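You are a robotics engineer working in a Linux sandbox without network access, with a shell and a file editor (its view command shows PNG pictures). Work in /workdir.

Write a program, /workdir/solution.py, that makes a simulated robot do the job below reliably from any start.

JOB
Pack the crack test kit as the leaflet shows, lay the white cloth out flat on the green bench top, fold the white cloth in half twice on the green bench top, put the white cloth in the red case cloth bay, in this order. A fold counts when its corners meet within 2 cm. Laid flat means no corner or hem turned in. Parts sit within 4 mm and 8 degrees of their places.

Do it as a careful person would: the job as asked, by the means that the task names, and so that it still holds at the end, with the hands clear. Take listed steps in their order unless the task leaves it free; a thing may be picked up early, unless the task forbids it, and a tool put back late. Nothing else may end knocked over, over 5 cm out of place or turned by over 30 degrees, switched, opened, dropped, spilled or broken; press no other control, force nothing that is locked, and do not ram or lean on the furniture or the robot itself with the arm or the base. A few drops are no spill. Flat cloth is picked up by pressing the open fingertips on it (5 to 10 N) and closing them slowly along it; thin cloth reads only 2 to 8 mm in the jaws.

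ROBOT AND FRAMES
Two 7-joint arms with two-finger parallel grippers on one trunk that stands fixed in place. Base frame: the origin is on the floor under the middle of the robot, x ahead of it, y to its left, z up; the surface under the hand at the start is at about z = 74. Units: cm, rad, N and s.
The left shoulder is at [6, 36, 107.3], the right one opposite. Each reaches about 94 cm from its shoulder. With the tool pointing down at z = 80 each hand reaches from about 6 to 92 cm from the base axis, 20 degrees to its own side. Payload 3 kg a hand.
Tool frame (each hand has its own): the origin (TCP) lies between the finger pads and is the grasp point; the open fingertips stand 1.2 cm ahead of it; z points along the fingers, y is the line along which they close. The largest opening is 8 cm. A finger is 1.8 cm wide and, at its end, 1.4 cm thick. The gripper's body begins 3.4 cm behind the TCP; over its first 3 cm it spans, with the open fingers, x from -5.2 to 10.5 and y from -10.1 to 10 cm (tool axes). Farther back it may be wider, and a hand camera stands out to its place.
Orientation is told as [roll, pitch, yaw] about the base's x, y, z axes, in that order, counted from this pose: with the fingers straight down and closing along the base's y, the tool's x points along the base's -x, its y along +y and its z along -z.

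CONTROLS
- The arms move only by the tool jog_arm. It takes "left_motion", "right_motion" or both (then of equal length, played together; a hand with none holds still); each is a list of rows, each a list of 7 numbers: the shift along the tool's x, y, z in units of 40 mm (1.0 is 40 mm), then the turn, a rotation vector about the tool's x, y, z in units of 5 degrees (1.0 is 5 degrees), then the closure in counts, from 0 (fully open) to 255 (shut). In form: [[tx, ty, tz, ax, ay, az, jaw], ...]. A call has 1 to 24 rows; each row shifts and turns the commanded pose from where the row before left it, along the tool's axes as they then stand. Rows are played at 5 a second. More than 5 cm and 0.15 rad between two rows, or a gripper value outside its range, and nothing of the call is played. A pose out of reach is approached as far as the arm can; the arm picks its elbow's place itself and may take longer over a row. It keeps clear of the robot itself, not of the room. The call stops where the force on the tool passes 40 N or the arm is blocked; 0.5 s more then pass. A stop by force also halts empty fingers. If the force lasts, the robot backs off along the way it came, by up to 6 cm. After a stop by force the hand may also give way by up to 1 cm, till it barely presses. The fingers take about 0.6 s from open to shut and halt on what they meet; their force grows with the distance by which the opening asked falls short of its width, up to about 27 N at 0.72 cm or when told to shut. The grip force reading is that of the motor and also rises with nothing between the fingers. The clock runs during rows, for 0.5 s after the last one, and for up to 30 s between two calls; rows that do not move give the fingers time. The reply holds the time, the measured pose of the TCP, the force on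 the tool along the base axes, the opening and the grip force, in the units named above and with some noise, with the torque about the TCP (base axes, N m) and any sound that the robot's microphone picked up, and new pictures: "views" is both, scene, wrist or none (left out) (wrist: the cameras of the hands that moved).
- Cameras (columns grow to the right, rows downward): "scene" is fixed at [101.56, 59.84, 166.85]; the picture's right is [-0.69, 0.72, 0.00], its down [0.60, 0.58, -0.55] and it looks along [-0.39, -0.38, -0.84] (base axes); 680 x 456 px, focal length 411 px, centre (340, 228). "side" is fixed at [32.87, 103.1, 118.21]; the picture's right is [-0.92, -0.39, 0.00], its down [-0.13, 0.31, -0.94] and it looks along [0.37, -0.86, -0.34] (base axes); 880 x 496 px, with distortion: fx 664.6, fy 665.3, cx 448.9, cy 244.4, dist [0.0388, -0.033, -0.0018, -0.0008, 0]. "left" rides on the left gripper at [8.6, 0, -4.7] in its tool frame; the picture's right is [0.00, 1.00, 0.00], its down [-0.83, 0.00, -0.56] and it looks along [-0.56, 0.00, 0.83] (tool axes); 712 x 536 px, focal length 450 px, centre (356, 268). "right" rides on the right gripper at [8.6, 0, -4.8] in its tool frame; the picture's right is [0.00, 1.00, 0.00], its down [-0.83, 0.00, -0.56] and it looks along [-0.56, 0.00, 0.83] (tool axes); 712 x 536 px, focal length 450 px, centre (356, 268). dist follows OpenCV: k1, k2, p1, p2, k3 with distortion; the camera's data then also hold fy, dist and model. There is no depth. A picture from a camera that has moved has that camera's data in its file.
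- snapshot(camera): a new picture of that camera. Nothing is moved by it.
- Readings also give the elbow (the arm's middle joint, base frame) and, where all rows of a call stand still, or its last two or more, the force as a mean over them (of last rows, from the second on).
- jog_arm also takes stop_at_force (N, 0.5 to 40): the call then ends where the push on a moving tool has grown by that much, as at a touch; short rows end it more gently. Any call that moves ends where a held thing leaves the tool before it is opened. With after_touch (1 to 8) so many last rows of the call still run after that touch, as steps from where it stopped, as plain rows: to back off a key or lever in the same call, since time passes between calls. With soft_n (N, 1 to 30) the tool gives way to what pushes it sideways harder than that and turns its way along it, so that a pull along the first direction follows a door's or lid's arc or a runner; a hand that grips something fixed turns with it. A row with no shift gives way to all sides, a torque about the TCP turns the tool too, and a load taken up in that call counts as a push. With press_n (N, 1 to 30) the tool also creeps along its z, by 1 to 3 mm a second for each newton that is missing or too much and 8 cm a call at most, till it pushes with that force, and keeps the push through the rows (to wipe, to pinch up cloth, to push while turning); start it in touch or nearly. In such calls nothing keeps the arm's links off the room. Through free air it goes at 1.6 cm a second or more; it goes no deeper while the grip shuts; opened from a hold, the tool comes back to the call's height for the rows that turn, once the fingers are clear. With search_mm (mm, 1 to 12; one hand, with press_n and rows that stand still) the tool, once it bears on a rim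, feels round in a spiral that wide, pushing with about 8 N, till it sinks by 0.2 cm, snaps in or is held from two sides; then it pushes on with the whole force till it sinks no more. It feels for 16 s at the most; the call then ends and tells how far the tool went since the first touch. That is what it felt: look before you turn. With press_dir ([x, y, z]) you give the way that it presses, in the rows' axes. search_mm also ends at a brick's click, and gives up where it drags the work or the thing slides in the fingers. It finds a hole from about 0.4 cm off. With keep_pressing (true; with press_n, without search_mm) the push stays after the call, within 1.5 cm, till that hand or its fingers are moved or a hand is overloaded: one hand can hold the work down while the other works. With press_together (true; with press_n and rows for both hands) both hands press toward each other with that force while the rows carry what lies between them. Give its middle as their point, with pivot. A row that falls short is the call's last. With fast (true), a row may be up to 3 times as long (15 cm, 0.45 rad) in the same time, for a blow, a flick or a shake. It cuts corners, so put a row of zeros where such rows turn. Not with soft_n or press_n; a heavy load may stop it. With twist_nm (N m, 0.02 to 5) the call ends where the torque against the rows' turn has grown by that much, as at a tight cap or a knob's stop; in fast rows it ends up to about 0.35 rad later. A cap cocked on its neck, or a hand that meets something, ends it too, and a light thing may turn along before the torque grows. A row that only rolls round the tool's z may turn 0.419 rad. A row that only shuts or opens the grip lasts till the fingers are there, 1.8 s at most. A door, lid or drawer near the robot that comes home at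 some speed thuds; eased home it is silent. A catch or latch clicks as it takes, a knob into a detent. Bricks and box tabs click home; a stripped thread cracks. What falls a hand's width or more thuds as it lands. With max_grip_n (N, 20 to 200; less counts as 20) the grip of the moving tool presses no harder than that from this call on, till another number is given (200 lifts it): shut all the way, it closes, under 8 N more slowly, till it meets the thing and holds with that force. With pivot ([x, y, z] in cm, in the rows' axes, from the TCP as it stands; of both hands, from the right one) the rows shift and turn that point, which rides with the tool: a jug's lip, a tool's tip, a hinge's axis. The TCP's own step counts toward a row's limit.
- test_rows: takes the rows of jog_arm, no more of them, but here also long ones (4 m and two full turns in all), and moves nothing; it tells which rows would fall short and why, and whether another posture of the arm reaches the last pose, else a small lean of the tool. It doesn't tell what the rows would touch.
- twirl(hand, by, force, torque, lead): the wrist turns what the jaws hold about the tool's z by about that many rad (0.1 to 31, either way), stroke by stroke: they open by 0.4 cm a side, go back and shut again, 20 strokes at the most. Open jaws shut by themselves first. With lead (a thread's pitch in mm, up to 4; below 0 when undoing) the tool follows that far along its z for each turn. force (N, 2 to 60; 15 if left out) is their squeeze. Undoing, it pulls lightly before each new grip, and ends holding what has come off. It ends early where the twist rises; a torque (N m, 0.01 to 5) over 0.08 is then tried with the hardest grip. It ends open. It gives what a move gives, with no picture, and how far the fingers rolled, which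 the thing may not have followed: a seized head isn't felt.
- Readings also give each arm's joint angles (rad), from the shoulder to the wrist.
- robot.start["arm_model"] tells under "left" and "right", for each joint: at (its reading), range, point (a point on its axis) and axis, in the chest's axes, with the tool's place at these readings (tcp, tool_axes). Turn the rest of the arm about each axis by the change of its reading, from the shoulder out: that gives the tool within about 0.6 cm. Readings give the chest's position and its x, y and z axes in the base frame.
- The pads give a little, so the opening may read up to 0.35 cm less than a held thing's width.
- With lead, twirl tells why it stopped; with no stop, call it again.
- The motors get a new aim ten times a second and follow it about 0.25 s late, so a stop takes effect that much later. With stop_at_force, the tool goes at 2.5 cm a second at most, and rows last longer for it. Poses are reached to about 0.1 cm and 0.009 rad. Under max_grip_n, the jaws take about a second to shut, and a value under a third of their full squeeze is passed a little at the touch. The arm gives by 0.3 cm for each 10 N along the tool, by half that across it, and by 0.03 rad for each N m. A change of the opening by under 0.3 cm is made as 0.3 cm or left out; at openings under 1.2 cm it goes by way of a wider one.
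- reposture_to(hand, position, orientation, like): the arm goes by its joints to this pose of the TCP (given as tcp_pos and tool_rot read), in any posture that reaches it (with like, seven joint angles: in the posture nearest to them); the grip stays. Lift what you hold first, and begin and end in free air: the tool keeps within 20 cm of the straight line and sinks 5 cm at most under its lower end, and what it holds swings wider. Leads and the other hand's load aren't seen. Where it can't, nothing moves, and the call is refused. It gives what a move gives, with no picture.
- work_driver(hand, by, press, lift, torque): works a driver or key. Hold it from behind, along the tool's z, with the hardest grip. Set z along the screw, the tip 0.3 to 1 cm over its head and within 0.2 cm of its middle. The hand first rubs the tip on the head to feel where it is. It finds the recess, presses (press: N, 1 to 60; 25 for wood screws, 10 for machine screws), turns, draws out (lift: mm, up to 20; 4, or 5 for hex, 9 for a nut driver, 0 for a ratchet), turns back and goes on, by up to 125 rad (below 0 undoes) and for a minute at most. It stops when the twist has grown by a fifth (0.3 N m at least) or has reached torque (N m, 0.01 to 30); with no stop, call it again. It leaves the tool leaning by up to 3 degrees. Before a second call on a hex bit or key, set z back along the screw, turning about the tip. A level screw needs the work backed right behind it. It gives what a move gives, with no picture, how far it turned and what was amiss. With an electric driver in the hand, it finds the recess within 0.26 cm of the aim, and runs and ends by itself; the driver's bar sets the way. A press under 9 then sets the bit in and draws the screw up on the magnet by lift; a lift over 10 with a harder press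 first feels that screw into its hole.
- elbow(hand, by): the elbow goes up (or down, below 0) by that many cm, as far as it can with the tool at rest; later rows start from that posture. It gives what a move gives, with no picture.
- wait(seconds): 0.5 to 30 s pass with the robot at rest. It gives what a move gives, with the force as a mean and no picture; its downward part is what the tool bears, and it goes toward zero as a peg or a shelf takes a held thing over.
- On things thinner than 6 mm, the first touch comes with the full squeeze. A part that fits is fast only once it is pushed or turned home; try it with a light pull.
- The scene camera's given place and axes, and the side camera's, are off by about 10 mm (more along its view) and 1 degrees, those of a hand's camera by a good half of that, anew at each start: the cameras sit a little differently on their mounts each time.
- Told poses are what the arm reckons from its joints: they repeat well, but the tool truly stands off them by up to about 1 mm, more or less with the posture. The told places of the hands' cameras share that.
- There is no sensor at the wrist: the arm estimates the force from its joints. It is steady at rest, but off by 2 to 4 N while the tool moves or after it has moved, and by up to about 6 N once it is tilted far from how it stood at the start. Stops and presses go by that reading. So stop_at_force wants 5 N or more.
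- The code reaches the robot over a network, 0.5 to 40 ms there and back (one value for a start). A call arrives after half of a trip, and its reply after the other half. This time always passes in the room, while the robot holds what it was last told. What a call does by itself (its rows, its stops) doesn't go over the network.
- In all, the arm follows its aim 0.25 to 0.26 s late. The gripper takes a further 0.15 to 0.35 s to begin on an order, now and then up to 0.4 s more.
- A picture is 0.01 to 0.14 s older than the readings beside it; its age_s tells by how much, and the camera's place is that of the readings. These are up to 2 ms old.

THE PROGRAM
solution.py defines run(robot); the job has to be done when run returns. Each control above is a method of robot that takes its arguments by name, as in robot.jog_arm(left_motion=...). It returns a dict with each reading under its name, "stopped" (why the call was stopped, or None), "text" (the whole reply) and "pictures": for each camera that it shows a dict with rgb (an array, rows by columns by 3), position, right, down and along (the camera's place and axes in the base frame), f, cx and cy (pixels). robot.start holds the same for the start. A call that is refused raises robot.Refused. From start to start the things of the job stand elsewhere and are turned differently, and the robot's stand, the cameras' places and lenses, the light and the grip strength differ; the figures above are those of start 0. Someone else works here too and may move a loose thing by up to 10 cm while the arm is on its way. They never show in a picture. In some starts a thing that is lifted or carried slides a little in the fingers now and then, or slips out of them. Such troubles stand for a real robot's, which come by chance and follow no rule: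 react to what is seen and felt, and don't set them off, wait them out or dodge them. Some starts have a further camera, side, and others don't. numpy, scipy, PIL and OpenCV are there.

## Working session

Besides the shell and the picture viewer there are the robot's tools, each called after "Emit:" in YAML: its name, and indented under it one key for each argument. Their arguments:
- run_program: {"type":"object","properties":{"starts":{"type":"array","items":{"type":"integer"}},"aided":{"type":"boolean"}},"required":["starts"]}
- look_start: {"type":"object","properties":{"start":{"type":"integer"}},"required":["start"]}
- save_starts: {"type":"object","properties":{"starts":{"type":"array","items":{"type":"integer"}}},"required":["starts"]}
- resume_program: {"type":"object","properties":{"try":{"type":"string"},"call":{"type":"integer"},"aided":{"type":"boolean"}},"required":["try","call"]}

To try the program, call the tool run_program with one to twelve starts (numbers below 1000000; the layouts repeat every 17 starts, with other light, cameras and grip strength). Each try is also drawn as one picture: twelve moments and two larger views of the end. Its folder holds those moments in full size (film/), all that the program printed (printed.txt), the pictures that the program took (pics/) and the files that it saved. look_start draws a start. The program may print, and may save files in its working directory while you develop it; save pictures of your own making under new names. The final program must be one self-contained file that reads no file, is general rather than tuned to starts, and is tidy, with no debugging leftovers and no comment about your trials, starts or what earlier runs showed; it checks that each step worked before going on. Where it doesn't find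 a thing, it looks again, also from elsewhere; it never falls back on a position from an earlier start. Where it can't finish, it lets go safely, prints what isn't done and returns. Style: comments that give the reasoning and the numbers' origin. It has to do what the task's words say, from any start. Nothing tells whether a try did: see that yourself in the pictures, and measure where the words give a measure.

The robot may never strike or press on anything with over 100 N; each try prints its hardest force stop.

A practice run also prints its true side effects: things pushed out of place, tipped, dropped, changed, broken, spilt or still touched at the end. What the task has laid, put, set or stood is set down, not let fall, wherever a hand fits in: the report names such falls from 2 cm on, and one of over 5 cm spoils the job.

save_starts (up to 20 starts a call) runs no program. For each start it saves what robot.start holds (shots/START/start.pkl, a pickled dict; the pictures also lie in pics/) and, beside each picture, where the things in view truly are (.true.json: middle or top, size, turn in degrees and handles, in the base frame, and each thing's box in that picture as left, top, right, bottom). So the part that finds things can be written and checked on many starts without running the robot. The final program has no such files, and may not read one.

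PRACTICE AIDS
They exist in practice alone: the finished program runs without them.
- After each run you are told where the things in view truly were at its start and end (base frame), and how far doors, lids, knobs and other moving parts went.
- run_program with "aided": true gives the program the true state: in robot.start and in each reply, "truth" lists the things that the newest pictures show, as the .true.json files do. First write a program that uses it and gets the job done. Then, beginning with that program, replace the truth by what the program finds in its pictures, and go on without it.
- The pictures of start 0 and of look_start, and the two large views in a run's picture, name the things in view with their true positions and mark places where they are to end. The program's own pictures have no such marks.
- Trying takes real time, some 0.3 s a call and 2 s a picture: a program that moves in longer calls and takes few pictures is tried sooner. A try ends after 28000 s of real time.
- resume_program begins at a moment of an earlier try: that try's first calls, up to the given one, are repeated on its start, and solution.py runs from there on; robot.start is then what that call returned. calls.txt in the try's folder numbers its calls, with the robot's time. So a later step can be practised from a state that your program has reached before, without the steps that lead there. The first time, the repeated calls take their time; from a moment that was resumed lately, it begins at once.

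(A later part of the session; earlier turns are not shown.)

```bash
cd /workdir && sed -n 228,290p dev/m8_cloth.py; cat dev/m7_sheet.py
```

```text
            fine &= usable(w, hand, poses, 0.5 + slack, 0.5 + slack * 0.5) & (np.array([q.p[0] for q in poses]) > w.near_edge + 3 + slack)
        if fine.any():
            return (*some[fine.argmax()], pinches)
    return None


def plan_lift(w, sheet, shunned, styles):
    """Chooses two corners that seem to share a hem; those near the shunned spots have been tried in vain.
    They are to lie on the cloth's far side: taken from the near side, their tips would end turned over."""
    corners, pairs = sheet.corners()[:6], []
    for a in corners:
        for b in corners:
            line = b.xy - a.xy
            astray = sum(1 - max(leg @ unit(line) * way for leg in corner.legs) for corner, way in ((a, 1), (b, -1)))
            if 14 < np.linalg.norm(line) < CLOTH_SIDE + 1.5 and (a.xy - sheet.middle) @ left_of(line) > 0:
                vain = sum(np.linalg.norm(corner.xy - xy) < 3 for corner in (a, b) for xy in shunned)
                pairs.append((a.doubt + b.doubt + 2 * astray + 0.3 * vain, (a, b)))
    best = None
    for doubt, pair in sorted(pairs, key=lambda option: option[0]):
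        if best and doubt > best[0]:
            break
        plan = plan_pinches(w, sheet, pair, styles)
        if plan and (not best or doubt + 0.02 * plan[0] < best[0]):
            best = (doubt + 0.02 * plan[0], *plan[1:])
    if not best:
        raise Unfinished("no two corners of the cloth can be got at")
    return best[1:]


def slide_whole(w, sheet, shift, turn):
    """Slides the cloth by a spot on its leading side, so that it is pulled rather than pushed."""
    spots = sheet.inner_spots(2.0)
    lead = sheet.middle + 10 * unit(shift) / (1 + 5 * abs(turn))
    spots, options = spots[np.argsort(np.linalg.norm(spots - lead, axis=1))[:60]], []
    for hand in HANDS:
        starts = [Pose(at(xy, TOUCH_Z), yaw, gap=7.0) for xy in spots for yaw in np.arange(-1.8, 1.81, 0.3)]
        ends = [q.but(p=at(slid(q.p[:2], sheet.middle, shift, turn), TOUCH_Z), yaw=q.yaw + turn) for q in starts]
        tips = np.array([[q.p[:2] + side * 4.2 * left_of(heading(q.yaw)) for side in (-1, 1)] for q in starts])
        fine = (sheet.read(sheet.depth, tips).min(1) > 1.5) & usable(w, hand, starts, 0.5, 0.5) & usable(w, hand, ends, 0.5, 0.5)
        options += [(np.linalg.norm(a.p[:2] - lead) + 2 * (hand == "left"), hand, a, b)
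                    for a, b, ok in zip(starts, ends, fine) if ok and b.p[0] > w.near_edge + 6]
    if not options:
        raise Unfinished("no hand can slide the cloth")
    _, hand, start, end = min(options, key=lambda option: option[0])
    slide(w, sheet, hand, start, (end.p - start.p)[:2], turn)


def laying_place(w, turns):
    """Where the middle of the held hem is to land. It lies as far left as case and leaflet allow, for the left
    arm's reach, and 34 cm from the bench's edge, or as near to that as the arms reach with fingers almost upright."""
    for x in np.arange(34, 24, -1.5):
        options = []
        for y in w.case.middle[1] + np.arange(-43, -56, -1.0):
            stations = paths([facing(np.array([w.near_edge + ahead, y]), TOUCH_Z, 35, turns=turns, reach=level_reach) for ahead in (22, x - 3, x + 4)])
            room = min(Postures("left", stations["left"]).clearance(w.obstacles()).min(), 1.4)
            options.append((room, y, max(poses[-1].tilt for poses in stations.values())))
        _, y, tilt = max(options)
        if tilt < 0.26:
            break
    return x, y


def spread(w, styles):


# ---------------------------------------------------------------- seeing the cloth

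CLOTH_SIDE = 37.0
STRIPE = 0.85
CELL = 0.1


def left_of(v):
    return np.array([-v[1], v[0]])


def bearing_of(v):
    return math.atan2(v[1], v[0])


def line_through(points):
    line = cv2.fitLine(points.astype(np.float32), cv2.DIST_HUBER, 0.1, 0.01, 0.01).ravel().astype(float)
    return line[2:], line[:2]


def crossing(first, second):
    (p, u), (q, v) = first, second
    return p + u * ((q - p) @ left_of(v)) / (u @ left_of(v))


@dataclass(frozen=True)
class Corner:
    """A corner of the cloth's outline, the ways its two legs run, and how unlike a true corner it is."""
    xy: np.ndarray
    legs: tuple
    doubt: float


class Sheet:
    """The cloth from above. The pictures are projected on the level z between the places low and high,
    each spot from the one that sees it most steeply; the cloth is the largest pale patch off the columns."""

    def __init__(self, views, low, high, z, columns=()):
        self.low = np.array(low)
        xs, ys = (np.arange(a, b, CELL) for a, b in zip(low, high))
        spots = lattice(xs, ys, [z]).reshape(len(xs), len(ys), 3)
        steepest, cover, self.light, self.blue = np.zeros((4, len(xs), len(ys)), np.float32)
        for view in views:
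            pixels = np.clip(view.project(spots), -9, 9999).astype(np.float32)
            pale = (1 - view.map("bench")) * (1 - view.map("red")) * (1 - view.map("dark"))
            free, pale, tones = (cv2.remap(layer, pixels, None, cv2.INTER_LINEAR) for layer in (view.map("free"), pale, view.tones))
            steep = (free > 0.99) * unit(view.eye - spots)[..., 2]
            better = steep > steepest
            steepest[better], cover[better] = steep[better], pale[better]
            self.light[better], self.blue[better] = tones[better, 2], tones[better, 1] - tones[better, 0]
        coarse = spots[::5, ::5]
        taken = np.min([np.ones(coarse.shape[:2])] + [column.distance(coarse) for column in columns], axis=0) < 0.4
        cover[np.kron(taken, np.ones((5, 5), bool))[:len(xs), :len(ys)]] = 0
        patches, _ = ndimage.label(ndimage.binary_opening(cv2.GaussianBlur(cover, (0, 0), 1) > 0.5, iterations=2))
        self.mask = ndimage.binary_fill_holes(patches == 1 + np.bincount(patches.ravel(), minlength=2)[1:].argmax())
        self.area = self.mask.sum() * CELL ** 2
        # Less than half the twice folded cloth is no cloth.
        self.found = self.area > CLOTH_SIDE ** 2 / 8
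        self.whole = self.found and not (ndimage.binary_dilation(self.mask, iterations=4) & (steepest == 0)).any()
        if self.found:
            contour = max(cv2.findContours(self.mask.astype(np.uint8), cv2.RETR_EXTERNAL, cv2.CHAIN_APPROX_NONE)[0], key=len)
            ring = ndimage.gaussian_filter1d(self.low + CELL * contour[:, 0, ::-1], 1.5, axis=0, mode="wrap")
            run = np.r_[0, np.cumsum(np.linalg.norm(np.diff(ring, axis=0), axis=1))]
            self.outline = np.transpose([np.interp(np.arange(0, run[-1], CELL), run, ring[:, i]) for i in (0, 1)])
            self.middle = self.low + CELL * np.argwhere(self.mask).mean(0)
            self.depth = CELL * ndimage.distance_transform_edt(self.mask)

    def read(self, layer, xy):
        return ndimage.map_coordinates(layer, np.moveaxis((xy - self.low) / CELL, -1, 0), order=1)

    def profile(self, layer, xy, along, steps):
        """The layer along a line through xy, as a mean over 1.2 cm across it."""
        return self.read(layer, xy + steps[:, None, None] * along + np.linspace(-0.6, 0.6, 7)[:, None] * left_of(along)).mean(1)

    def edge(self, xy, outward):
        """How far outward from xy the cloth ends; 0 where no edge is seen within 4 cm."""
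        steps = np.arange(-4, 4.01, CELL / 2)
        covered = self.profile(self.mask.astype(float), xy, outward, steps) > 0.5
        return steps[covered].max() if covered.any() and not covered[-1] else 0.0

    def stripe(self, xy, along):
        """How far along from xy the middle of the nearest blue stripe lies."""
        steps = np.arange(-4, 4.01, CELL / 2)
        blue = ndimage.gaussian_filter1d(self.profile(self.blue, xy, along, steps), STRIPE / CELL)
        return steps[np.argmax(np.where(np.abs(steps) < 2.5, blue, -9))]

    def inner_spots(self, depth):
        """Spots 1 cm apart that lie at least this far inside the outline."""
        return self.low + np.argwhere(self.depth[::10, ::10] > depth) * 10 * CELL

    def corners(self):
        """The outline's corners, the likeliest first. A true corner is square, its hems are straight and
        the pattern runs along them; where a crease meets a hem, that hem runs slantwise into the corner."""
        ring, reach, corners = self.outline, round(3.5 / CELL), []
        ahead, back = (unit(np.roll(ring, shift, 0) - ring) for shift in (-reach, reach))
        sharpness = np.where(self.read(self.depth, ring + ahead + back) > 0, dot(ahead, back), -1)
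        for index in np.flatnonzero((sharpness > -0.6) & (sharpness == ndimage.maximum_filter1d(sharpness, reach, mode="wrap"))):
            sides = [ring[(index + way * np.arange(6, reach)) % len(ring)] for way in (1, -1)]
            lines = [line_through(side) for side in sides]
            legs = tuple(u * np.sign(u @ (p - ring[index])) for p, u in lines)
            if abs(legs[0] @ legs[1]) < 0.7:
                xy, steps = crossing(*lines), np.arange(0.5, 3.7, 0.2)
                light = self.read(self.light, xy + steps[:, None, None] * legs[0] + steps[:, None] * legs[1])
                slantwise = (light - light.mean(0) - light.mean(1)[:, None] + light.mean()).std()
                crooked = max(np.std((side - p) @ left_of(u)) for side, (p, u) in zip(sides, lines))
                corners.append(Corner(xy, legs, abs(legs[0] @ legs[1]) / 0.3 + slantwise / 0.03 + crooked / 0.1))
        return sorted(corners, key=lambda corner: corner.doubt)

    def quad(self, angle):
        """The four sides' crossings, near left, near right, far right and far left for one who faces about
        the heading angle, and the heading that is truly square to the cloth."""
        middle, _, degrees = cv2.minAreaRect(self.outline.astype(np.float32))
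        angle += wrap(math.radians(degrees) - angle, math.pi / 2)
        local = (self.outline - middle) @ turn_z(angle)[:2, :2]
        local /= np.abs(local).max(0)
        lines = [line_through(self.outline[(local[:, axis] * sign > 0) & (np.abs(local[:, 1 - axis]) < np.minimum(0.8, np.abs(local[:, axis])))])
                 for axis, sign in ((1, 1), (0, -1), (1, -1), (0, 1))]
        corners = np.array([crossing(lines[i], lines[(i + 1) % 4]) for i in range(4)])
        return corners, bearing_of(corners[2] + corners[3] - corners[0] - corners[1])

    def misfit(self, angle, depth, width):
        """By how much its sides are shorter and longer than those of a rectangle, and its corners blunt."""
        corners = self.quad(angle)[0]
        excess = np.linalg.norm(corners - np.roll(corners, -1, 0), axis=1) - [width, depth, width, depth]
        return -excess.min(), excess.max(), np.linalg.norm(self.outline - corners[:, None], axis=2).min(1).max()
```

```bash
cd /workdir && cat dev/m1_motion.py dev/m2_room.py dev/m5_place.py
```

```text
import math
from dataclasses import dataclass, replace

import cv2
import numpy as np
from scipy import ndimage
from scipy.optimize import least_squares
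from scipy.spatial.transform import Rotation

BENCH_Z = 74.0
HANDS = ("left", "right")
OTHER = {"left": "right", "right": "left"}
SHOULDER = {"left": np.array([6.0, 36.0, 107.3]), "right": np.array([6.0, -36.0, 107.3])}
TOOL_DOWN = np.diag([-1.0, 1.0, -1.0])
UP = np.array([0.0, 0.0, 1.0])
FINGERTIP = 1.2


class Unfinished(Exception):
    """A step cannot be completed."""


def unit(v):
    v = np.asarray(v, float)
    return v / np.maximum(np.linalg.norm(v, axis=-1, keepdims=True), 1e-9)


def heading(angle):
    return np.array([math.cos(angle), math.sin(angle)])


def wrap(angle, period=2 * math.pi):
    return (angle + period / 2) % period - period / 2


def at(xy, z):
    return np.array([xy[0], xy[1], z], float)


def turn_z(angle):
    c, s = math.cos(angle), math.sin(angle)
    return np.array([[c, -s, 0.0], [s, c, 0.0], [0.0, 0.0, 1.0]])


@dataclass(frozen=True)
class Pose:
    """A tool pose: place of the TCP, heading, forward tilt of the fingers, sideways roll, opening."""
    p: np.ndarray
    yaw: float = 0.0
    tilt: float = 0.0
    roll: float = 0.0
    gap: float = 8.0

    @property
    def axes(self):
        angles = np.stack(np.broadcast_arrays(self.roll, -self.tilt, self.yaw), -1)
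        return Rotation.from_euler("xyz", angles).as_matrix() @ TOOL_DOWN

    def but(self, **changes):
        return replace(self, **changes)

    def moved(self, by):
        return replace(self, p=self.p + by)

    def at_height(self, z):
        return replace(self, p=at(self.p, z))

    def toward(self, other, share):
        return Pose(*(a + (b - a) * share for a, b in zip(
            (self.p, self.yaw, self.tilt, self.roll, self.gap),
            (other.p, other.yaw, other.tilt, other.roll, other.gap))))


class Arms:
    def __init__(self, robot):
        self.robot = robot
        self.reply = robot.start
        self.aim = {}
        for hand in HANDS:
            self.aim[hand] = Pose(np.zeros(3))
            gap = 0.0 if self.reply[hand + "_grip_force"] > 5 else min(8.0, self.width(hand) + 0.02)
            self.aim[hand] = self.measured(hand).but(gap=gap)

    def width(self, hand):
        return self.reply[hand + "_width"]

    def force(self, hand):
        return np.array(self.reply.get(hand + "_mean force", self.reply[hand + "_wrist_force"]), float)

    def measured(self, hand):
        roll, pitch, yaw = self.reply[hand + "_tool_rot"]
        aim = self.aim[hand]
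        return Pose(np.array(self.reply[hand + "_tcp_pos"], float), aim.yaw + wrap(yaw - aim.yaw), -pitch, roll, aim.gap)

    def _steps(self, paths, step, turn):
        now = {hand: self.aim[hand] for hand in paths}
        steps = []
        for goals in zip(*paths.values()):
            goals = dict(zip(paths, goals))
            count = 1
            for hand, goal in goals.items():
                a = now[hand]
                angle = math.hypot(abs(goal.yaw - a.yaw) + abs(goal.roll - a.roll), goal.tilt - a.tilt)
                count = max(count, math.ceil(np.linalg.norm(goal.p - a.p) / step - 1e-6), math.ceil(angle / turn))
            steps += [{hand: now[hand].toward(goals[hand], i / count) for hand in goals} for i in range(1, count + 1)]
            now = goals
        return steps

    def _rows(self, hand, steps):
        rows, before = [], self.aim[hand]
        for poses in steps:
            pose, axes = poses[hand], before.axes
            turn = Rotation.from_matrix(axes.T @ pose.axes).as_rotvec(degrees=True)
            closure = min(255.0, max(0.0, 255 * (1 - pose.gap / 8)))
            rows.append([float(v) for v in (*(axes.T @ (pose.p - before.p) / 4), *(turn / 5), closure)])
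            before = pose
        return rows

    def _follow(self, hand, now):
        """Where the arm fell short or crept, later rows count from where it is. Errors under 0.25 cm
        and 0.013 rad are only the joints' friction, and the command itself is still the aim."""
        aim = self.aim[hand]
        if np.linalg.norm(aim.p - now.p) > 0.25:
            aim = aim.but(p=now.p)
        if Rotation.from_matrix(aim.axes.T @ now.axes).magnitude() > 0.013:
            aim = now.but(p=aim.p)
        self.aim[hand] = aim

    def play(self, paths, step=4.0, turn=0.13, **options):
        """Moves the hands through their lists of poses, in step. Returns why it stopped, or None."""
        steps = self._steps(paths, step, turn)
        for first in range(0, len(steps), 24):
            chunk = steps[first:first + 24]
            lines = {hand: [self.aim[hand]] + [poses[hand] for poses in chunk] for hand in paths}
            self.reply = self.robot.jog_arm(**{hand + "_motion": self._rows(hand, chunk) for hand in paths}, **options)
            stopped = self.reply["stopped"]
            if "press_n" not in options and any(np.linalg.norm(self.measured(hand).p - line[-1].p) > 2.0 for hand, line in lines.items()):
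                stopped = stopped or "the arm fell short"
            for hand, line in lines.items():
                self.aim[hand] = line[-1]
                now = self.measured(hand)
                if stopped:
                    fine = [a.toward(b, s) for a, b in zip(line, line[1:]) for s in np.linspace(0, 1, 11)]
                    self.aim[hand] = min(fine, key=lambda q: np.linalg.norm(q.p - now.p) + 5 * abs(q.yaw - now.yaw) + 5 * abs(q.tilt - now.tilt))
                self._follow(hand, now)
            if stopped:
                return stopped
        return None

    def would_reach(self, paths):
        steps = self._steps(paths, 400.0, 10.0)
        return "fall short" not in self.robot.test_rows(**{hand + "_motion": self._rows(hand, steps) for hand in paths})["text"]

    def twist(self, hand):
        """The upper arm's roll: 0 with the elbow up. The arm lets it drift to keep other joints off their ends."""
        return abs(self.reply[hand + "_joint angles"][2])

    def reposture(self, hand, pose, like):
        try:
            self.reply = self.robot.reposture_to(hand=hand, position=pose.p.tolist(), orientation=[pose.roll, -pose.tilt, pose.yaw], like=like)
        except self.robot.Refused:
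            return
        self.aim[hand] = pose.but(gap=self.aim[hand].gap)
        self._follow(hand, self.measured(hand))

    def move(self, hand, *poses, **options):
        return self.play({hand: list(poses)}, **options)

    def set_gap(self, hand, gap, **options):
        self.aim[hand] = self.aim[hand].but(gap=gap)
        return self.move(hand, self.aim[hand], **options)


# ---------------------------------------------------------------- reach and clearance

@dataclass(frozen=True)
class Column:
    """An obstacle that stands on the bench: a box with rounded corners, up to the height top."""
    middle: np.ndarray
    top: float
    half: tuple = (0.0, 0.0)
    radius: float = 0.0
    yaw: float = 0.0

    def distance(self, points):
        local = np.abs((points[..., :2] - self.middle) @ turn_z(self.yaw)[:2, :2]) - self.half
        beside = np.linalg.norm(np.maximum(local, 0), axis=-1) + np.minimum(local.max(-1), 0) - self.radius
        above = points[..., 2] - self.top
        return np.hypot(np.maximum(beside, 0), np.maximum(above, 0)) + np.minimum(np.maximum(beside, above), 0)


def lattice(*axes):
    return np.stack(np.meshgrid(*axes, indexing="ij"), -1).reshape(-1, len(axes))


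# The rigid part of the hand in the tool frame: body, connector, camera with its bracket.
HAND_POINTS = np.vstack([lattice([-1.7, 1.7], np.linspace(-10.3, 10.3, 11), [-3.4]),
                         lattice([-2.4, 2.4], np.linspace(-10.3, 10.3, 11), [-5.5, -9.5]),
                         lattice([-3.2, 3.2], np.linspace(-10.0, 10.0, 7), [-13.0]),
                         lattice([-5.2, -3.6], [-1.5, 0.0, 1.5], [-4.0, -6.3, -8.6]),
                         lattice([7.4, 9.2, 11.1], [-2.1, 0.0, 2.1], [-4.7, -6.7, -8.8]),
                         lattice([4.8], [-2.0, 2.0], [-7.0])])


def finger_points(gap):
    section = np.array([[0.0, 1.2], [1.4, 1.2], [1.4, -0.3], [2.0, -1.5], [2.6, -2.7]])
    return np.array([[x, side * (gap / 2 + y), z] for x in (-0.9, 0.9) for side in (-1, 1) for y, z in section])


def dot(a, b):
    return (a * b).sum(-1)


class Postures:
    """How an arm stands, elbow up, for each of a list of tool poses (link lengths from arm_model)."""

    def __init__(self, hand, poses):
        p, yaw, tilt, roll = (np.array(v) for v in zip(*((q.p, q.yaw, q.tilt, q.roll) for q in poses)))
        self.p, self.axes, self.gap = p, Pose(p, yaw, tilt, roll).axes, max(q.gap for q in poses)
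        fingers = self.axes[..., 2]
        flange = p - 20.7 * fingers
        wrist = flange + 8.8 * unit(SHOULDER[hand] - flange)
        for _ in range(3):
            span = np.linalg.norm(wrist - SHOULDER[hand], axis=-1)
            line = unit(wrist - SHOULDER[hand])
            left = unit(np.cross(UP, line))
            # Upper arm (32.7) and forearm (39.3) form a triangle; the forearm's axis is 0.21 rad steeper.
            drop = np.arccos(np.clip((39.3 ** 2 + span ** 2 - 32.7 ** 2) / (78.6 * span), -1, 1))[:, None] + 0.21
            forearm = np.cos(drop) * line - np.sin(drop) * np.cross(line, left)
            hinge = np.cross(forearm, fingers)
            # The wrist's hinge is square to forearm and fingers. It stays level when they are in line.
            level = np.abs(dot(fingers, left)) < 0.15
            across = unit(np.where(level[:, None], left - dot(left, fingers)[:, None] * fingers, hinge))
            wrist = flange - 8.8 * np.cross(fingers, across)
        twist = yaw + wrap(np.arctan2(-dot(across, self.axes[..., 0]), dot(across, self.axes[..., 1])) - yaw)
        twist *= 1 if hand == "left" else -1
        bend = np.arctan2(dot(hinge, across), dot(forearm, fingers))
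        # Margins in cm (a rad counts 10): elbow stretched or folded, the last joint's ends, wrist bent
        # too far either way, and a hinge that stands on end.
        self.elbow_spare = np.minimum(71.3 - span, span - 27.0)
        self.spare = np.min([self.elbow_spare, 10 * (1.9 - twist), 10 * (twist + 3.45), 10 * (2.25 - bend),
                             10 * (bend - np.where(level, -0.3, 0.3)), 10 * dot(across, left) - 2], axis=0)
        # Balls that cover the wrist, its housing (13 cm to the arm's left) and the forearm.
        back, side, self.radii = np.array([(0, 0, 5.6), (0, 4, 5.3), (0, 8.5, 5.0), (7, 8, 4.2), (14, 7, 4.0),
                                           (20, 3, 5.5), (27, 0, 6.0)]).T
        self.balls = wrist[:, None] - back[:, None] * forearm[:, None] + side[:, None] * across[:, None]

    def clearance(self, columns, load=None):
        """The least distance of the arm, and of a load's points (tool frame), from the obstacles.
        These are solid down to the bench, so a clear pose can also be reached straight from above."""
        local = np.vstack([HAND_POINTS, finger_points(self.gap)] + ([] if load is None else [load]))
        points = np.concatenate([self.p[:, None] + local @ self.axes.transpose(0, 2, 1), self.balls], 1)
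        radii = np.r_[np.zeros(len(local)), self.radii]
        over_bench = points[:, :len(HAND_POINTS), 2].min(1) - BENCH_Z
        return np.min([over_bench] + [(column.distance(points) - radii).min(1) for column in columns], axis=0)


def between(a, b):
    count = math.ceil(max(np.linalg.norm(b.p - a.p) / 2.0, abs(b.yaw - a.yaw) / 0.2, abs(b.tilt - a.tilt) / 0.2, 1))
    return [a.toward(b, i / count) for i in range(count + 1)]


def route(hand, start, goal, columns, load=None, margin=1.5):
    """Up, across and down: the lowest way that clears everything by the margin."""
    options = []
    for z in np.arange(min(start.p[2], goal.p[2]), max(start.p[2], goal.p[2], 120.0) + 1, 1.5):
        ends = [q.at_height(max(z, q.p[2])) for q in (start, goal)]
        options.append((Postures(hand, between(*ends)).clearance(columns, load).min(), ends))
        if options[-1][0] >= margin:
            break
    return max(options, key=lambda option: option[0])[1] + [goal]


CAMERA_PLACE = np.array([8.6, 0.0, -4.75])
CAMERA_AXIS = np.array([-0.556, 0.0, 0.831])
CAMERA_SLANT = 0.59


def looking(hand, xy, distance, yaw):
    """The pose from which the hand's camera sees xy in its middle, as steeply as the arm allows."""
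    poses = [Pose(np.zeros(3), yaw, slant - CAMERA_SLANT) for slant in sorted(np.arange(-0.4, 0.91, 0.05), key=abs)]
    poses = [q.but(p=at(xy, BENCH_Z) - q.axes @ (CAMERA_PLACE + distance * CAMERA_AXIS)) for q in poses]
    return poses[np.argmax(np.minimum(Postures(hand, poses).spare, 1.0))]


# ---------------------------------------------------------------- the workplace

PARKED = {"left": Pose(np.array([36.0, 52.0, 110.0])), "right": Pose(np.array([36.0, -52.0, 110.0]))}
# The joints there with the elbow up; the arms are mirror images, so one list does for both.
PARKED_JOINTS = [-0.49, -0.85, 0.0, 2.6, 0.0, 1.4, -0.49]
# Where the hand camera looks, from the case's middle, and with which heading.
CASE_VIEWS = [((4, -2), 1.2), ((4, -2), -0.2), ((4, -4), -1.6), ((10, -6), -3.0)]
PART_VIEWS = [((15, -32), -3.3), ((-8, -32), -3.1), ((0, -32), -1.5)]
FURTHER_VIEWS = [[((0, -5), -1.0), ((12, -22), -0.3), ((-5, -48), -1.0)], [((18, -45), -0.6), ((-5, 20), 0.0), ((-8, -25), 0.3)]]
FOUND = 0.5
# Until the parts are found, anything as tall as a can may stand anywhere.
ANYWHERE = [Column(np.array([65.0, 0.0]), BENCH_Z + 15.5, (45.0, 80.0))]


class Workplace:
    """The robot, and what it has seen of the bench."""

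    def __init__(self, robot):
        self.robot, self.arms = robot, Arms(robot)
        self.cameras = {hand: Camera() for hand in HANDS}
        self.case, self.near_edge, self.pockets = None, None, {}
        self.parts, self.overview = {}, []
        self.leaflet = []
        self.unknown = ANYWHERE

    def obstacles(self, without=None):
        parts = [part.column for name, part in self.parts.items() if name != without]
        return parts + self.leaflet + self.unknown + (self.case.columns if self.case else [])

    def travel(self, hand, goal, load=None, without=None, margin=3.0):
        """Takes a hand to a pose through free air. Returns why it stopped, or None."""
        return self.arms.move(hand, *route(hand, self.arms.aim[hand], goal, self.obstacles(without), load, margin), turn=0.145)

    def park(self, hand):
        if np.linalg.norm(self.arms.aim[hand].p - PARKED[hand].p) > 3:
            self.travel(hand, PARKED[hand])
        if self.arms.twist(hand) > 0.4:
            self.arms.reposture(hand, PARKED[hand], PARKED_JOINTS)

    def go(self, hand, goal):
        """The same for an empty hand that works alone; the other one makes way first."""
        self.park(OTHER[hand])
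        if self.arms.twist(hand) > 1.25:
            self.park(hand)
        return self.travel(hand, goal)

    def look(self, hand):
        picture = self.robot.snapshot(camera=hand)["pictures"][hand]
        return View(picture, self.cameras[hand], self.arms.measured(hand).but(gap=self.arms.width(hand)))

    def look_at(self, hand, xy, distance, yaw):
        poses = [looking(hand, xy, distance + farther, yaw) for farther in (0, 4, 8, 12)]
        self.go(hand, poses[np.argmax(np.minimum(Postures(hand, poses).clearance(self.obstacles()), 3.0))])
        return self.look(hand)

    def find_case(self):
        """Finds the case, and calibrates the left camera on it. Returns the views."""
        for xy in [(50, 26), (62, 26), (50, 10), (50, 42), (55, -5)]:
            views = [self.look_at("left", xy, 48, 0.0)]
            case, support = search_case(views)
            if support > 0.35:
                views += [self.look_at("left", case.xy(offset), 39, yaw) for offset, yaw in CASE_VIEWS]
                case, support = calibrate(views, case, (1.0, 1.0, 0.05), self.parts.values())
                if support > 0.6:
                    self.case = case
                    return views
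        raise Unfinished("the case is not to be seen")

    def follow_case(self):
        """Finds the case again, as it may have been moved; what is packed has gone along. Returns the views."""
        views = [self.look_at("left", self.case.xy((2, -2)), 44, yaw) for yaw in (0.0, -1.0)]
        case, support = self.case.fitted(views, self.parts.values())
        if support < 0.6:
            case, support = search_case(views)
        if support < 0.4:
            raise Unfinished("the case is not to be seen")
        self.case = case
        self.parts = {name: self.home(part.kind) if part.sunk else part for name, part in self.parts.items()}
        return views

    def calibrate_right_camera(self):
        for distance in (44, 50):
            views = [self.look_at("right", self.case.xy((3, -5)), distance, yaw) for yaw in (0.4, 1.4)]
            if calibrate(views, self.case, (0, 0, 0), self.parts.values())[1] > 0.6:
                return

    def survey(self):
        """Finds everything but the cloth."""
        views = self.find_case()
        self.read_tags(views)
        self.leaflet = search_leaflet(views, self.case)[0]
        self.calibrate_right_camera()
        self.find_parts(KINDS)
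        self.leaflet, score = search_leaflet(views + self.overview, self.case)
        if score < FOUND:
            self.leaflet = [Column(self.case.xy((32, 4)), BENCH_Z + 26.5, (12.0, 30.0))]
        self.near_edge, score = search_near_edge(views + self.overview, self.case)
        if score < FOUND:
            raise Unfinished("the bench's near edge is not to be seen")

    def read_tags(self, views):
        """Each can belongs in the pocket that is tagged with its colour."""
        spots = np.array([at(self.case.xy(tag), Case.CAN_FOAM) for tag in Case.TAGS])[:, None] + lattice([0], [-1, 0, 1], [0])
        colours = ("blue", "red", "white")
        shares = agreement(views, lambda eye: [(colour, spots) for colour in colours])
        self.pockets = {colour + " can": Case.CAN_POCKETS[share.argmax()] for colour, share in zip(colours, shares)}
        if len(set(self.pockets.values())) < 3:
            raise Unfinished("the pockets' tags cannot be told apart")
        self.pockets.update(Case.SMALL_POCKETS)

    def home(self, kind):
        """The part as it is to sit in its pocket."""
        pocket = self.pockets[kind.name]
        rim = Case.CAN_FOAM if pocket in Case.CAN_POCKETS else Case.LOW_FOAM
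        return Part(kind, at(self.case.xy(pocket), Case.FLOOR), turn_z(self.case.yaw), rim - Case.FLOOR)

    def others(self, kind):
        return [part for name, part in self.parts.items() if name != kind.name]

    def resting_places(self):
        """Points, 0.4 cm apart, of the bench and of the case's floor and foam."""
        xy = self.case.middle + lattice(np.arange(-22, 41, 0.4), np.arange(-70, 36, 0.4))
        places = np.c_[xy, np.full(len(xy), BENCH_Z)]
        places[self.case.footprint.distance(places) < 0, 2] = Case.FLOOR
        for foam in self.case.columns[-2:]:
            places[foam.distance(places) < 0, 2] = foam.top
        return places

    def find_parts(self, kinds):
        """Finds these parts, on the bench at first, then in the case too and from further places."""
        for kind in kinds:
            self.parts.pop(kind.name, None)
        self.overview, self.unknown, places = [], ANYWHERE, self.resting_places()
        for round_, spots in enumerate([PART_VIEWS] + FURTHER_VIEWS):
            self.overview += [self.look_at("left", self.case.xy(offset), 48, yaw) for offset, yaw in spots]
            for kind in kinds:
                if kind.name not in self.parts:
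                    self._find_part(kind, places if round_ else places[places[:, 2] == BENCH_Z], round_ > 0)
            if len(self.parts) == len(KINDS):
                self.unknown = []
                return
        raise Unfinished("not to be seen: " + ", ".join(kind.name for kind in kinds if kind.name not in self.parts))

    def _find_part(self, kind, places, thorough):
        best = None, 0.0
        for attitude in attitudes(kind):
            if best[1] < 0.8:
                best = max(best, search_part(kind, self.overview, places, attitude, self.others(kind)), key=lambda found: found[1])
        if best[1] > (FOUND if thorough else 0.65):
            self.parts[kind.name] = best[0]
```

```bash
cd /workdir && grep -n "^def spread" -A 36 dev/m8_cloth.py; cat dev/m4_things.py
```

```text
290:def spread(w, styles):
291-    """Hangs the cloth by the two corners in front of the bench, draws the hem taut, and wipes the cloth
292-    over the bench's edge. A hem that touched down on the top first would stay tucked under."""
293-    turns = [side * styles[hand][0] * math.pi / 4 for hand, side in zip(HANDS, (1, -1))]
294-    arms, edge, (end, y) = w.arms, w.near_edge, laying_place(w, turns)
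295-    left, right = (arms.aim[hand].p[:2] for hand in HANDS)
296-    apart = np.linalg.norm(left - right)
297-    # What is left of the hem between the hands: a diagonal pinch takes up more of it than one along the side hem.
298-    taut = CLOTH_SIDE - sum(gap + 0.55 if diagonal else 1.1 for diagonal, gap in styles.values())
299-    span = np.clip(apart, taut - 3.3, taut - 0.3)
300-
301-    def held(x, z, span, **options):
302-        return facing(np.array([edge + x, y]), z, span, turns=turns, **options)
303-
304-    half_way = ((left + right) / 2 + [edge + 14, y]) / 2
305-    carry(w, [facing(half_way, 100, (span + apart) / 2, (bearing_of(left - right) - math.pi / 2) / 3, turns=turns),
306-              held(14, 114, span), held(-3.2, 114, span)], 3.0)
307-    for _ in range(2):
308-        if span < taut:
309-            carry(w, [held(-3.2, 114, taut + 3.2)], 0.4, stop_at_force=6)
310-            span = arms.aim["left"].p[1] - arms.aim["right"].p[1]
311-    span -= 0.7
312-    note("span", span, taut, end)
313-    outward, down = dict(zip(HANDS, map(heading, turns))), held(end, TOUCH_Z, span, reach=lambda hand, pose: pose)
314-
315-    def landing(out, height, lean):
316-        return {hand: level_reach(hand, leaned(pose.moved(at(out * outward[hand], height)), lean * outward[hand])) for hand, pose in down.items()}
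317-
318-    # The tips that stick out under the fingers roll under if they touch while still moving on. So they are
319-    # swung outward and touch down going backward; the slack is then drawn out under the opening fingers.
320-    shorter = max(gap for _, gap in styles.values()) - NARROW
321-    carry(w, [held(x, z - shorter, span) for x, z in ((-3.2, 114), (-3.2, 105), (11.5, 103), (0.72 * end, 75.2 + 0.44 * end))]
322-          + [landing(0.3, 3.6, 0.45)], 2.0)
323-    peek(w, "over", HANDS)
324-    carry(w, [landing(-1.6, 0.9, 0.45), landing(-1.4, 0.5, 0.0)], 0.8)
325-    peek(w, "down", HANDS)
326-    unpinch(w, {hand: pose.but(gap=styles[hand][1] + 0.6) for hand, pose in landing(-1.4, 0, 0).items()},


# ---------------------------------------------------------------- the kit

@dataclass(frozen=True)
class Kind:
    """A part as it stands. Sections are (from height, to height, radius, colour), the main one first;
    the brush is a block whose half width stands in for the radius. depth is how far below its top
    the TCP goes, and mark the radius of a round button or lens on that top."""
    name: str
    sections: tuple
    depth: float
    mark: float = 0.0
    half_length: float = 0.0

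    @property
    def height(self):
        return max(section[1] for section in self.sections)

    @property
    def radius(self):
        return max(section[2] for section in self.sections)

    @property
    def width(self):
        """Between the fingers, which hold the top section."""
        return 2 * max(self.sections, key=lambda section: section[1])[2]


# In the leaflet's order. The sizes here and in Case were measured in the hand cameras' pictures.
KINDS = [Kind(colour + " can", ((0.72, 11.0, 2.6, colour), (11.67, 14.9, 2.42, colour)), 2.4) for colour in ("blue", "red", "white")]
KINDS += [Kind("torch", ((3.55, 11.07, 1.19, "yellow"), (0.0, 2.4, 1.57, "dark")), 2.4, mark=0.58),
          Kind("magnifier", ((2.15, 4.55, 1.49, "glossy"), (0.0, 1.3, 1.81, "dark")), 1.15, mark=1.16),
          Kind("brush", ((1.95, 3.97, 1.26, "wood"),), 1.7, half_length=3.9)]


def circle(radius, z, angles):
    c, s = np.cos(angles), np.sin(angles)
    return np.c_[radius * c, radius * s, z + 0 * c], np.c_[-s, c, 0 * c]


def rectangle(half_x, half_y, z, count=12):
    corners = np.array([[1, 1, 1], [-1, 1, 1], [-1, -1, 1], [1, -1, 1]]) * [half_x, half_y, z]
    sides = np.roll(corners, -1, 0) - corners
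    points = corners[:, None] + np.linspace(0.12, 0.88, count)[:, None] * sides[:, None]
    return points.reshape(-1, 3), np.repeat(unit(sides), count, 0)


def round_outline(kind, eye):
    """The outline of each section of a turned part, in the part's frame: two sides and two half rims."""
    bearing, distance = math.atan2(eye[1], eye[0]), math.hypot(eye[0], eye[1])
    curves = [(*circle(kind.mark, kind.height, np.arange(24) * math.pi / 12), UP, None, kind.mark > 0 and eye[2] > kind.height + 4)]
    for low, high, radius, colour in kind.sections:
        side, beside = math.acos(min(radius / max(distance, 0.1), 1)), distance > radius + 0.3
        middle, fan = UP * (low + high) / 2, np.linspace(-0.93, 0.93, 21)
        for z, faces_eye in ((low, eye[2] < low), (high, eye[2] > high)):
            outer = z in (0, kind.height)
            if faces_eye:
                curves.append((*circle(radius, z, bearing + math.pi + (math.pi - side) * fan), middle, colour, outer))
            else:
                curves.append((*circle(radius, z, bearing + side * fan), middle, colour, beside and (outer or colour not in ("dark", "glossy"))))
        heights = np.linspace(low + 0.15, high - 0.15, 7 + 4 * round((high - low) / 3))
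        for angle in (bearing - side, bearing + side):
            curves.append((circle(radius, heights, angle + 0 * heights)[0], UP, middle, colour, beside))
    return curves


def block_outline(kind, eye):
    """The outline of the brush's block: the edges between a face turned to the eye and one turned away."""
    low, high, half_width, colour = kind.sections[0]
    middle, half = UP * (low + high) / 2, np.array([kind.half_length, half_width, (high - low) / 2])
    curves = []
    for along, direction in enumerate(np.eye(3)):
        for signs in lattice([-1, 1], [-1, 1]):
            corner = np.insert(signs, along, 0)
            steps = np.linspace(-0.85, 0.85, (21, 13, 13)[along])[:, None] * direction
            curves.append((middle + (corner + steps) * half, direction, middle, colour, (corner * (eye - middle) > half).sum() == 1))
    return curves


@dataclass(frozen=True)
class Part:
    """A part somewhere: the middle of its foot, its own axes (z from the foot to the top), and how
    deep it is sunk in a pocket."""
    kind: Kind
    foot: np.ndarray
    axes: np.ndarray
    sunk: float = 0.0

    @property
    def yaw(self):
        return math.atan2(self.axes[1, 0], self.axes[0, 0])

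    @property
    def upright(self):
        return self.axes[2, 2] > 0.9

    @property
    def balls(self):
        """Centres of balls of the part's radius that fill it."""
        kind = self.kind
        ends = max(kind.half_length - 1, 0)
        local = lattice(np.linspace(-ends, ends, 1 + int(2 * ends)), [0], np.linspace(1, kind.height - 1, int(kind.height)))
        return self.foot + local @ self.axes.T

    @property
    def column(self):
        kind = self.kind
        if self.upright:
            half = (kind.half_length, kind.radius) if kind.half_length else (0.0, 0.0)
            return Column(self.foot[:2], self.foot[2] + kind.height, half, 0.0 if kind.half_length else kind.radius, self.yaw)
        middle, size, angle = cv2.minAreaRect(self.balls[:, :2].astype(np.float32))
        return Column(np.array(middle), self.balls[:, 2].max() + kind.radius, tuple(np.array(size) / 2), kind.radius, math.radians(angle))

    def corrected(self, x):
        return replace(self, foot=self.foot + x[:3], axes=Rotation.from_rotvec(x[3:]).as_matrix() @ self.axes)

    @property
    def frame(self):
        return self.foot, self.axes

    def own_edges(self, eye):
        edges = Edges.of((block_outline if self.kind.half_length else round_outline)(self.kind, (eye - self.foot) @ self.axes))
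        return replace(edges, shown=edges.shown & (edges.points[:, 2] >= self.sunk))

    def fitted(self, views, spread=(0.5, 0.5, 0, 0, 0, 0.15), screens=(), reaches=(0.5, 0.25, 0.1)):
        """The part where the pictures show it, and their support. By default it stays on its footing."""
        x, support = fit_edges(views, self.corrected, spread, reaches, screens)
        return self.corrected(x), support


def is_there(part, views, screens):
    """Whether the pictures show the part at its place: by its colour, by its edges (but a dark part
    has none against the foam), and in a pocket by the red floor being covered."""
    low, high, radius, colour = part.kind.sections[0]
    seen, support = part.fitted(views, (0.2, 0.2, 0, 0, 0, 0.05), screens, (0.4, 0.2, 0.1))
    outlined = support > 0.45 and np.linalg.norm(seen.foot - part.foot) < (0.6 if part.sunk else 1.2)
    if part.sunk and part.kind.half_length:
        # With one end on the rim the block still covers its pocket, but half of its edges are astray.
        outlined &= support > 0.6
    body = part.foot + lattice([0], [0], np.linspace(max(low, part.sunk) + 0.5, high - 0.3, 6)) @ part.axes.T
    floor = part.foot + circle(0.6 * radius, 0, np.arange(6) * math.pi / 3)[0]
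    coloured, dark, red, green = agreement(views, lambda eye: [(colour, body), ("dark", floor), ("red", floor), ("bench", floor)])
    if part.sunk and colour == "glossy":
        return dark > 0.1 and red + green < 0.15
    return coloured > 0.3 and outlined and (not part.sunk or colour == "red" or red < 0.3)


def grounds(kind):
    """The colours of bench, case and foam, as far as the part stands out from them."""
    return [colour for colour in ("bench", "red", "dark") if all(colour != section[3] for section in kind.sections)]


def part_spots(kind, feet, axes, eye):
    """Spots on a part, by section, and spots 0.7 cm outside its outline, for many placings of it."""
    if kind.half_length:
        # Of the brush, the block, the brass tufts unless it stands on them, and spots 1.1 cm off its upright faces.
        vertical, lengthwise = axes[0, 2], [-3.0, -1.0, 1.0, 3.0]
        beside = [lattice([-5.0, 5.0], [-0.6, 0.6], [3.0]), lattice(lengthwise, [-2.4, 2.4], [3.0]), lattice(lengthwise, [0], [5.1])]
        local = [("wood", lattice([-3.4, -1.2, 1.2, 3.4], [-0.8, 0.8], [2.5, 3.6]))]
        local += [("yellow", lattice(lengthwise, [-0.6, 0.6], [0.4, 1.0]))] if vertical[2] < 0.5 else []
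        outside = [spots for spots, up in zip(beside, vertical) if abs(up) < 0.5]
    else:
        # A turned part is taken in axes whose x points away from the eye.
        along, sight = axes[..., 2], feet - eye
        away = unit(sight - dot(sight, along)[:, None] * along) * np.where(dot(sight, along) < 0, 1, -1)[:, None]
        axes = np.stack([away, np.cross(along, away), along], -1)
        local = [(colour, lattice([0], [-0.6 * radius, 0, 0.6 * radius], np.linspace(low + 0.4, high - 0.3, 4)))
                 for low, high, radius, colour in kind.sections]
        outside = [lattice([0], [-radius - 0.7, radius + 0.7], [low, high]) for low, high, radius, _ in kind.sections]
        outside += [circle(kind.width / 2 + 0.7, kind.height + 0.3, np.array([-0.7, 0, 0.7]))[0],
                    circle(-kind.radius - 0.7, -0.3, np.array([-0.7, 0, 0.7]))[0]]
    local += [(colour, np.vstack(outside)) for colour in grounds(kind)]
    return [(colour, feet[:, None] + points @ axes.transpose(0, 2, 1)) for colour, points in local]


def search_part(kind, views, places, attitude, others):
    """The best supported placing of a part, in that attitude and turned any way, with its main section
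    over one of the places (points on the surface that bears it)."""
    (low, high, _, colour), (resting, height, period) = kind.sections[0], attitude
    middles = places + UP * height
    middles = middles[agreement(views, lambda eye: [(colour, middles[:, None])])[0] > 0.3]
    for other in others:
        middles = middles[other.column.distance(middles * [1, 1, 0]) > 1.0]
    all_axes = np.repeat([turn_z(yaw) @ resting for yaw in np.arange(0, period, 0.15)], len(middles), axis=0)
    feet = np.resize(middles, (len(all_axes), 3)) - all_axes[:, :, 2] * (low + high) / 2
    scores = np.zeros(len(feet))
    for first in range(0, len(feet), 20000):
        some = slice(first, first + 20000)
        inside, outside = np.split(agreement(views, lambda eye: part_spots(kind, feet[some], all_axes[some], eye)), [-len(grounds(kind))])
        scores[some] = (inside[0] + inside.mean(0)) / 2 * (0.25 + 0.75 * np.minimum(outside.sum(0), 1))
    found = [(None, 0.0)]
    while len(found) < 7 and scores.max(initial=0) > 0.3 and found[-1][1] < 0.8:
        best = scores.argmax()
        part, support = Part(kind, feet[best], all_axes[best]).fitted(views, screens=others, reaches=(0.8, 0.5, 0.35, 0.2, 0.1))
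        found.append((part, math.sqrt(support * scores[best])))
        scores[np.linalg.norm(feet - feet[best], axis=1) < 0.7] = 0
    return max(found, key=lambda option: option[1])


def attitudes(kind):
    """The ways in which a part can rest, standing first: its axes, the height of its main section's
    middle, and the turn after which it looks the same again."""
    low, high, radius, _ = kind.sections[0]
    # A part with a wide foot lies with its top a little low.
    sag = 0.0 if kind.radius - kind.width / 2 < 0.25 else math.atan2(kind.radius - kind.width / 2, kind.height - kind.sections[1][1])
    ways = [((0, 0, 0), (low + high) / 2, math.pi if kind.half_length else 0.1),
            ((-math.pi / 2 - sag, 0, 0), (kind.radius + radius) / 2, 2 * math.pi)]
    if kind.half_length:
        ways += [((0, math.pi / 2, 0), kind.half_length, 2 * math.pi), ((math.pi, 0, 0), (high - low) / 2, math.pi)]
    return [(Rotation.from_rotvec(turn).as_matrix(), height, period) for turn, height, period in ways]


@dataclass(frozen=True)
class Case:
    """The case, with the can pockets along its far wall and the small pockets along its right wall."""
    middle: np.ndarray
    yaw: float

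    FLOOR, CAN_FOAM, LOW_FOAM, WALL = 74.4, 78.0, 76.4, 78.8
    CAN_POCKETS = [(12.0, -8.55), (12.0, 0.95), (12.0, 10.45)]
    TAGS = [(8.16, y) for _, y in CAN_POCKETS]
    SMALL_POCKETS = {"torch": (4.2, -11.37), "magnifier": (-2.0, -11.37), "brush": (-10.79, -11.37)}
    BAY, BAY_HALF = (-4.5, 3.85), (11.7, 11.35)

    def xy(self, local):
        return self.middle + np.asarray(local) @ turn_z(self.yaw)[:2, :2].T

    def corrected(self, x):
        return Case(self.middle + x[:2], self.yaw + x[2])

    @property
    def columns(self):
        boxes = [((side * 16.35, 0), self.WALL, (0.15, 15.5)) for side in (-1, 1)]
        boxes += [((0, side * 15.35), self.WALL, (16.5, 0.15)) for side in (-1, 1)]
        boxes += [((11.8, 0), self.CAN_FOAM, (4.6, 15.3)), ((-4.6, -11.4), self.LOW_FOAM, (11.7, 3.9))]
        return [Column(self.xy(middle), top, half, 0.0, self.yaw) for middle, top, half in boxes]

    @property
    def footprint(self):
        return Column(self.middle, self.WALL, (16.5, 15.5), 0.0, self.yaw)

    @property
    def frame(self):
        return at(self.middle, 0), turn_z(self.yaw)

    def own_edges(self, eye):
        """The rims of the pockets and the borders of the tags."""
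        around = np.linspace(0, 2 * math.pi, 40, endpoint=False)
        shapes = [circle(2.7, self.CAN_FOAM, around)] * 3 + [rectangle(0.575, 2.225, self.CAN_FOAM, 8)] * 3
        shapes += [circle(1.7, self.LOW_FOAM, around), circle(1.95, self.LOW_FOAM, around), rectangle(4.1, 1.4, self.LOW_FOAM)]
        middles = self.CAN_POCKETS + self.TAGS + list(self.SMALL_POCKETS.values())
        return Edges.of([(points + at(xy, 0), tangents, at(xy, points[0, 2]), None, True) for (points, tangents), xy in zip(shapes, middles)])

    def fitted(self, views, screens=(), reaches=(0.4, 0.2, 0.1)):
        x, support = fit_edges(views, self.corrected, (0.3, 0.3, 0.01), reaches, screens)
        return self.corrected(x), support


def search_flat(views, groups, middles, yaws):
    """The best place and turn of a thing, given by groups of coloured spots in its own frame.
    The score is the least of the groups' agreements, with their mean to break ties."""
    best = []
    for yaw in yaws:
        shares = agreement(views, lambda eye: [(colour, np.c_[middles, 0 * middles[:, 0]][:, None] + points @ turn_z(yaw).T)
                                               for colour, points in groups])
        scores = (shares.min(0) + shares.mean(0)) / 2
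        best.append((middles[scores.argmax()], yaw, scores.max()))
    return max(best, key=lambda option: option[2])


def search_case(views, near=None):
    """By the red bay, the foam on two sides of it, the bench around it and the red top of the wall."""
    groups = [("red", lattice([-13, -5, 5.5], [-5, 4, 12], [Case.FLOOR])),
              ("dark", np.vstack([lattice([8.5, 15], [-13.5, -3.8, 5.7, 14], [Case.CAN_FOAM]),
                                  lattice([-14, -6, 1], [-14.2, -8.5], [Case.LOW_FOAM])])),
              ("bench", rectangle(18.3, 17.3, 76.5, 5)[0])]
    if near is None:
        near = Case(*search_flat(views, groups, lattice(np.arange(30, 90, 1.5), np.arange(-10, 70, 1.5)), np.arange(-0.6, 0.61, 0.1))[:2])
    groups.append(("red", rectangle(16.35, 15.35, Case.WALL, 8)[0]))
    middles = near.middle + lattice(np.arange(-3, 3.1, 0.25), np.arange(-3, 3.1, 0.25))
    found = Case(*search_flat(views, groups, middles, near.yaw + np.arange(-0.1, 0.11, 0.02))[:2])
    return found.fitted(views, reaches=(0.8, 0.5, 0.3, 0.2))


def calibrate(views, case, case_spread, screens):
    """Fits the camera's mount, and the case's place as far as case_spread lets it. Views from several
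    headings tell the two apart. It begins from where each view alone shows the case."""
    camera, spread = views[0].camera, np.r_[case_spread, [0.5] * 3, [0.01] * 3]
    points = case.own_edges(None).points
    seen = [(view, view.project(origin + points @ axes.T)) for view in views for origin, axes in [search_case([view], case)[0].frame]]

    def misses(x):
        origin, axes = case.corrected(x * spread).frame
        return np.concatenate([(view.project(origin + points @ axes.T, camera.mount + (x * spread)[3:]) - pixels).ravel() / 20
                               for view, pixels in seen] + [x])

    x = least_squares(misses, np.zeros(9), loss="soft_l1", f_scale=0.2).x * spread
    case, mount = case.corrected(x), camera.mount + x[3:]
    x, support = fit_edges(views, case.corrected, spread, (0.6, 0.4, 0.25, 0.15, 0.1), screens, mount=lambda x: mount + x[3:])
    if support > 0.6:
        camera.mount = mount + x[3:]
    return case.corrected(x), support


def search_leaflet(views, case):
    """The leaflet's board (42 cm wide, 26.5 high, leaning back 13.5 cm) as a stair of obstacles.
    It is found by the white margin along its foot and its right side, from the corner between them."""
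    foot, slope = lattice([0.0], np.linspace(0.7, 30, 10), [BENCH_Z]), np.array([13.5, 0, 26.5])
    side = at((0, 0), BENCH_Z) + np.linspace(0.03, 0.4, 6)[:, None] * slope
    groups = [("white", foot + 0.02 * slope), ("bench", foot - [0.6, 0, 0]), ("white", side + [0, 0.5, 0]), ("bench", side - [0, 0.7, 0])]
    corners = case.middle + lattice(np.arange(8, 35, 0.4), np.arange(-38, 5, 0.4))
    corner, yaw, score = search_flat(views, groups, corners, np.arange(-0.24, 0.25, 0.03))
    steps = [Column(corner + turn_z(yaw)[:2, :2] @ [9.65 + 1.35 * i, 21], BENCH_Z + 5.3 * (i + 1), (9.65 - 1.35 * i, 21), 0.0, yaw)
             for i in range(5)]
    return steps, score


def search_near_edge(views, case):
    """The x at which the green begins, on the robot's side of the case."""
    xs, ys = np.arange(10, case.middle[0] - 16, 0.1), case.middle[1] + np.arange(-70, 25, 2.0)
    line = lattice(xs, ys, [BENCH_Z]).reshape(len(xs), -1, 3)
    on, off = agreement(views, lambda eye: [("bench", line + [0.25, 0, 0]), ("bench", line - [0.25, 0, 0])])
    return xs[np.argmax(ndimage.uniform_filter1d(on - off, 5))], (on - off).max()
```

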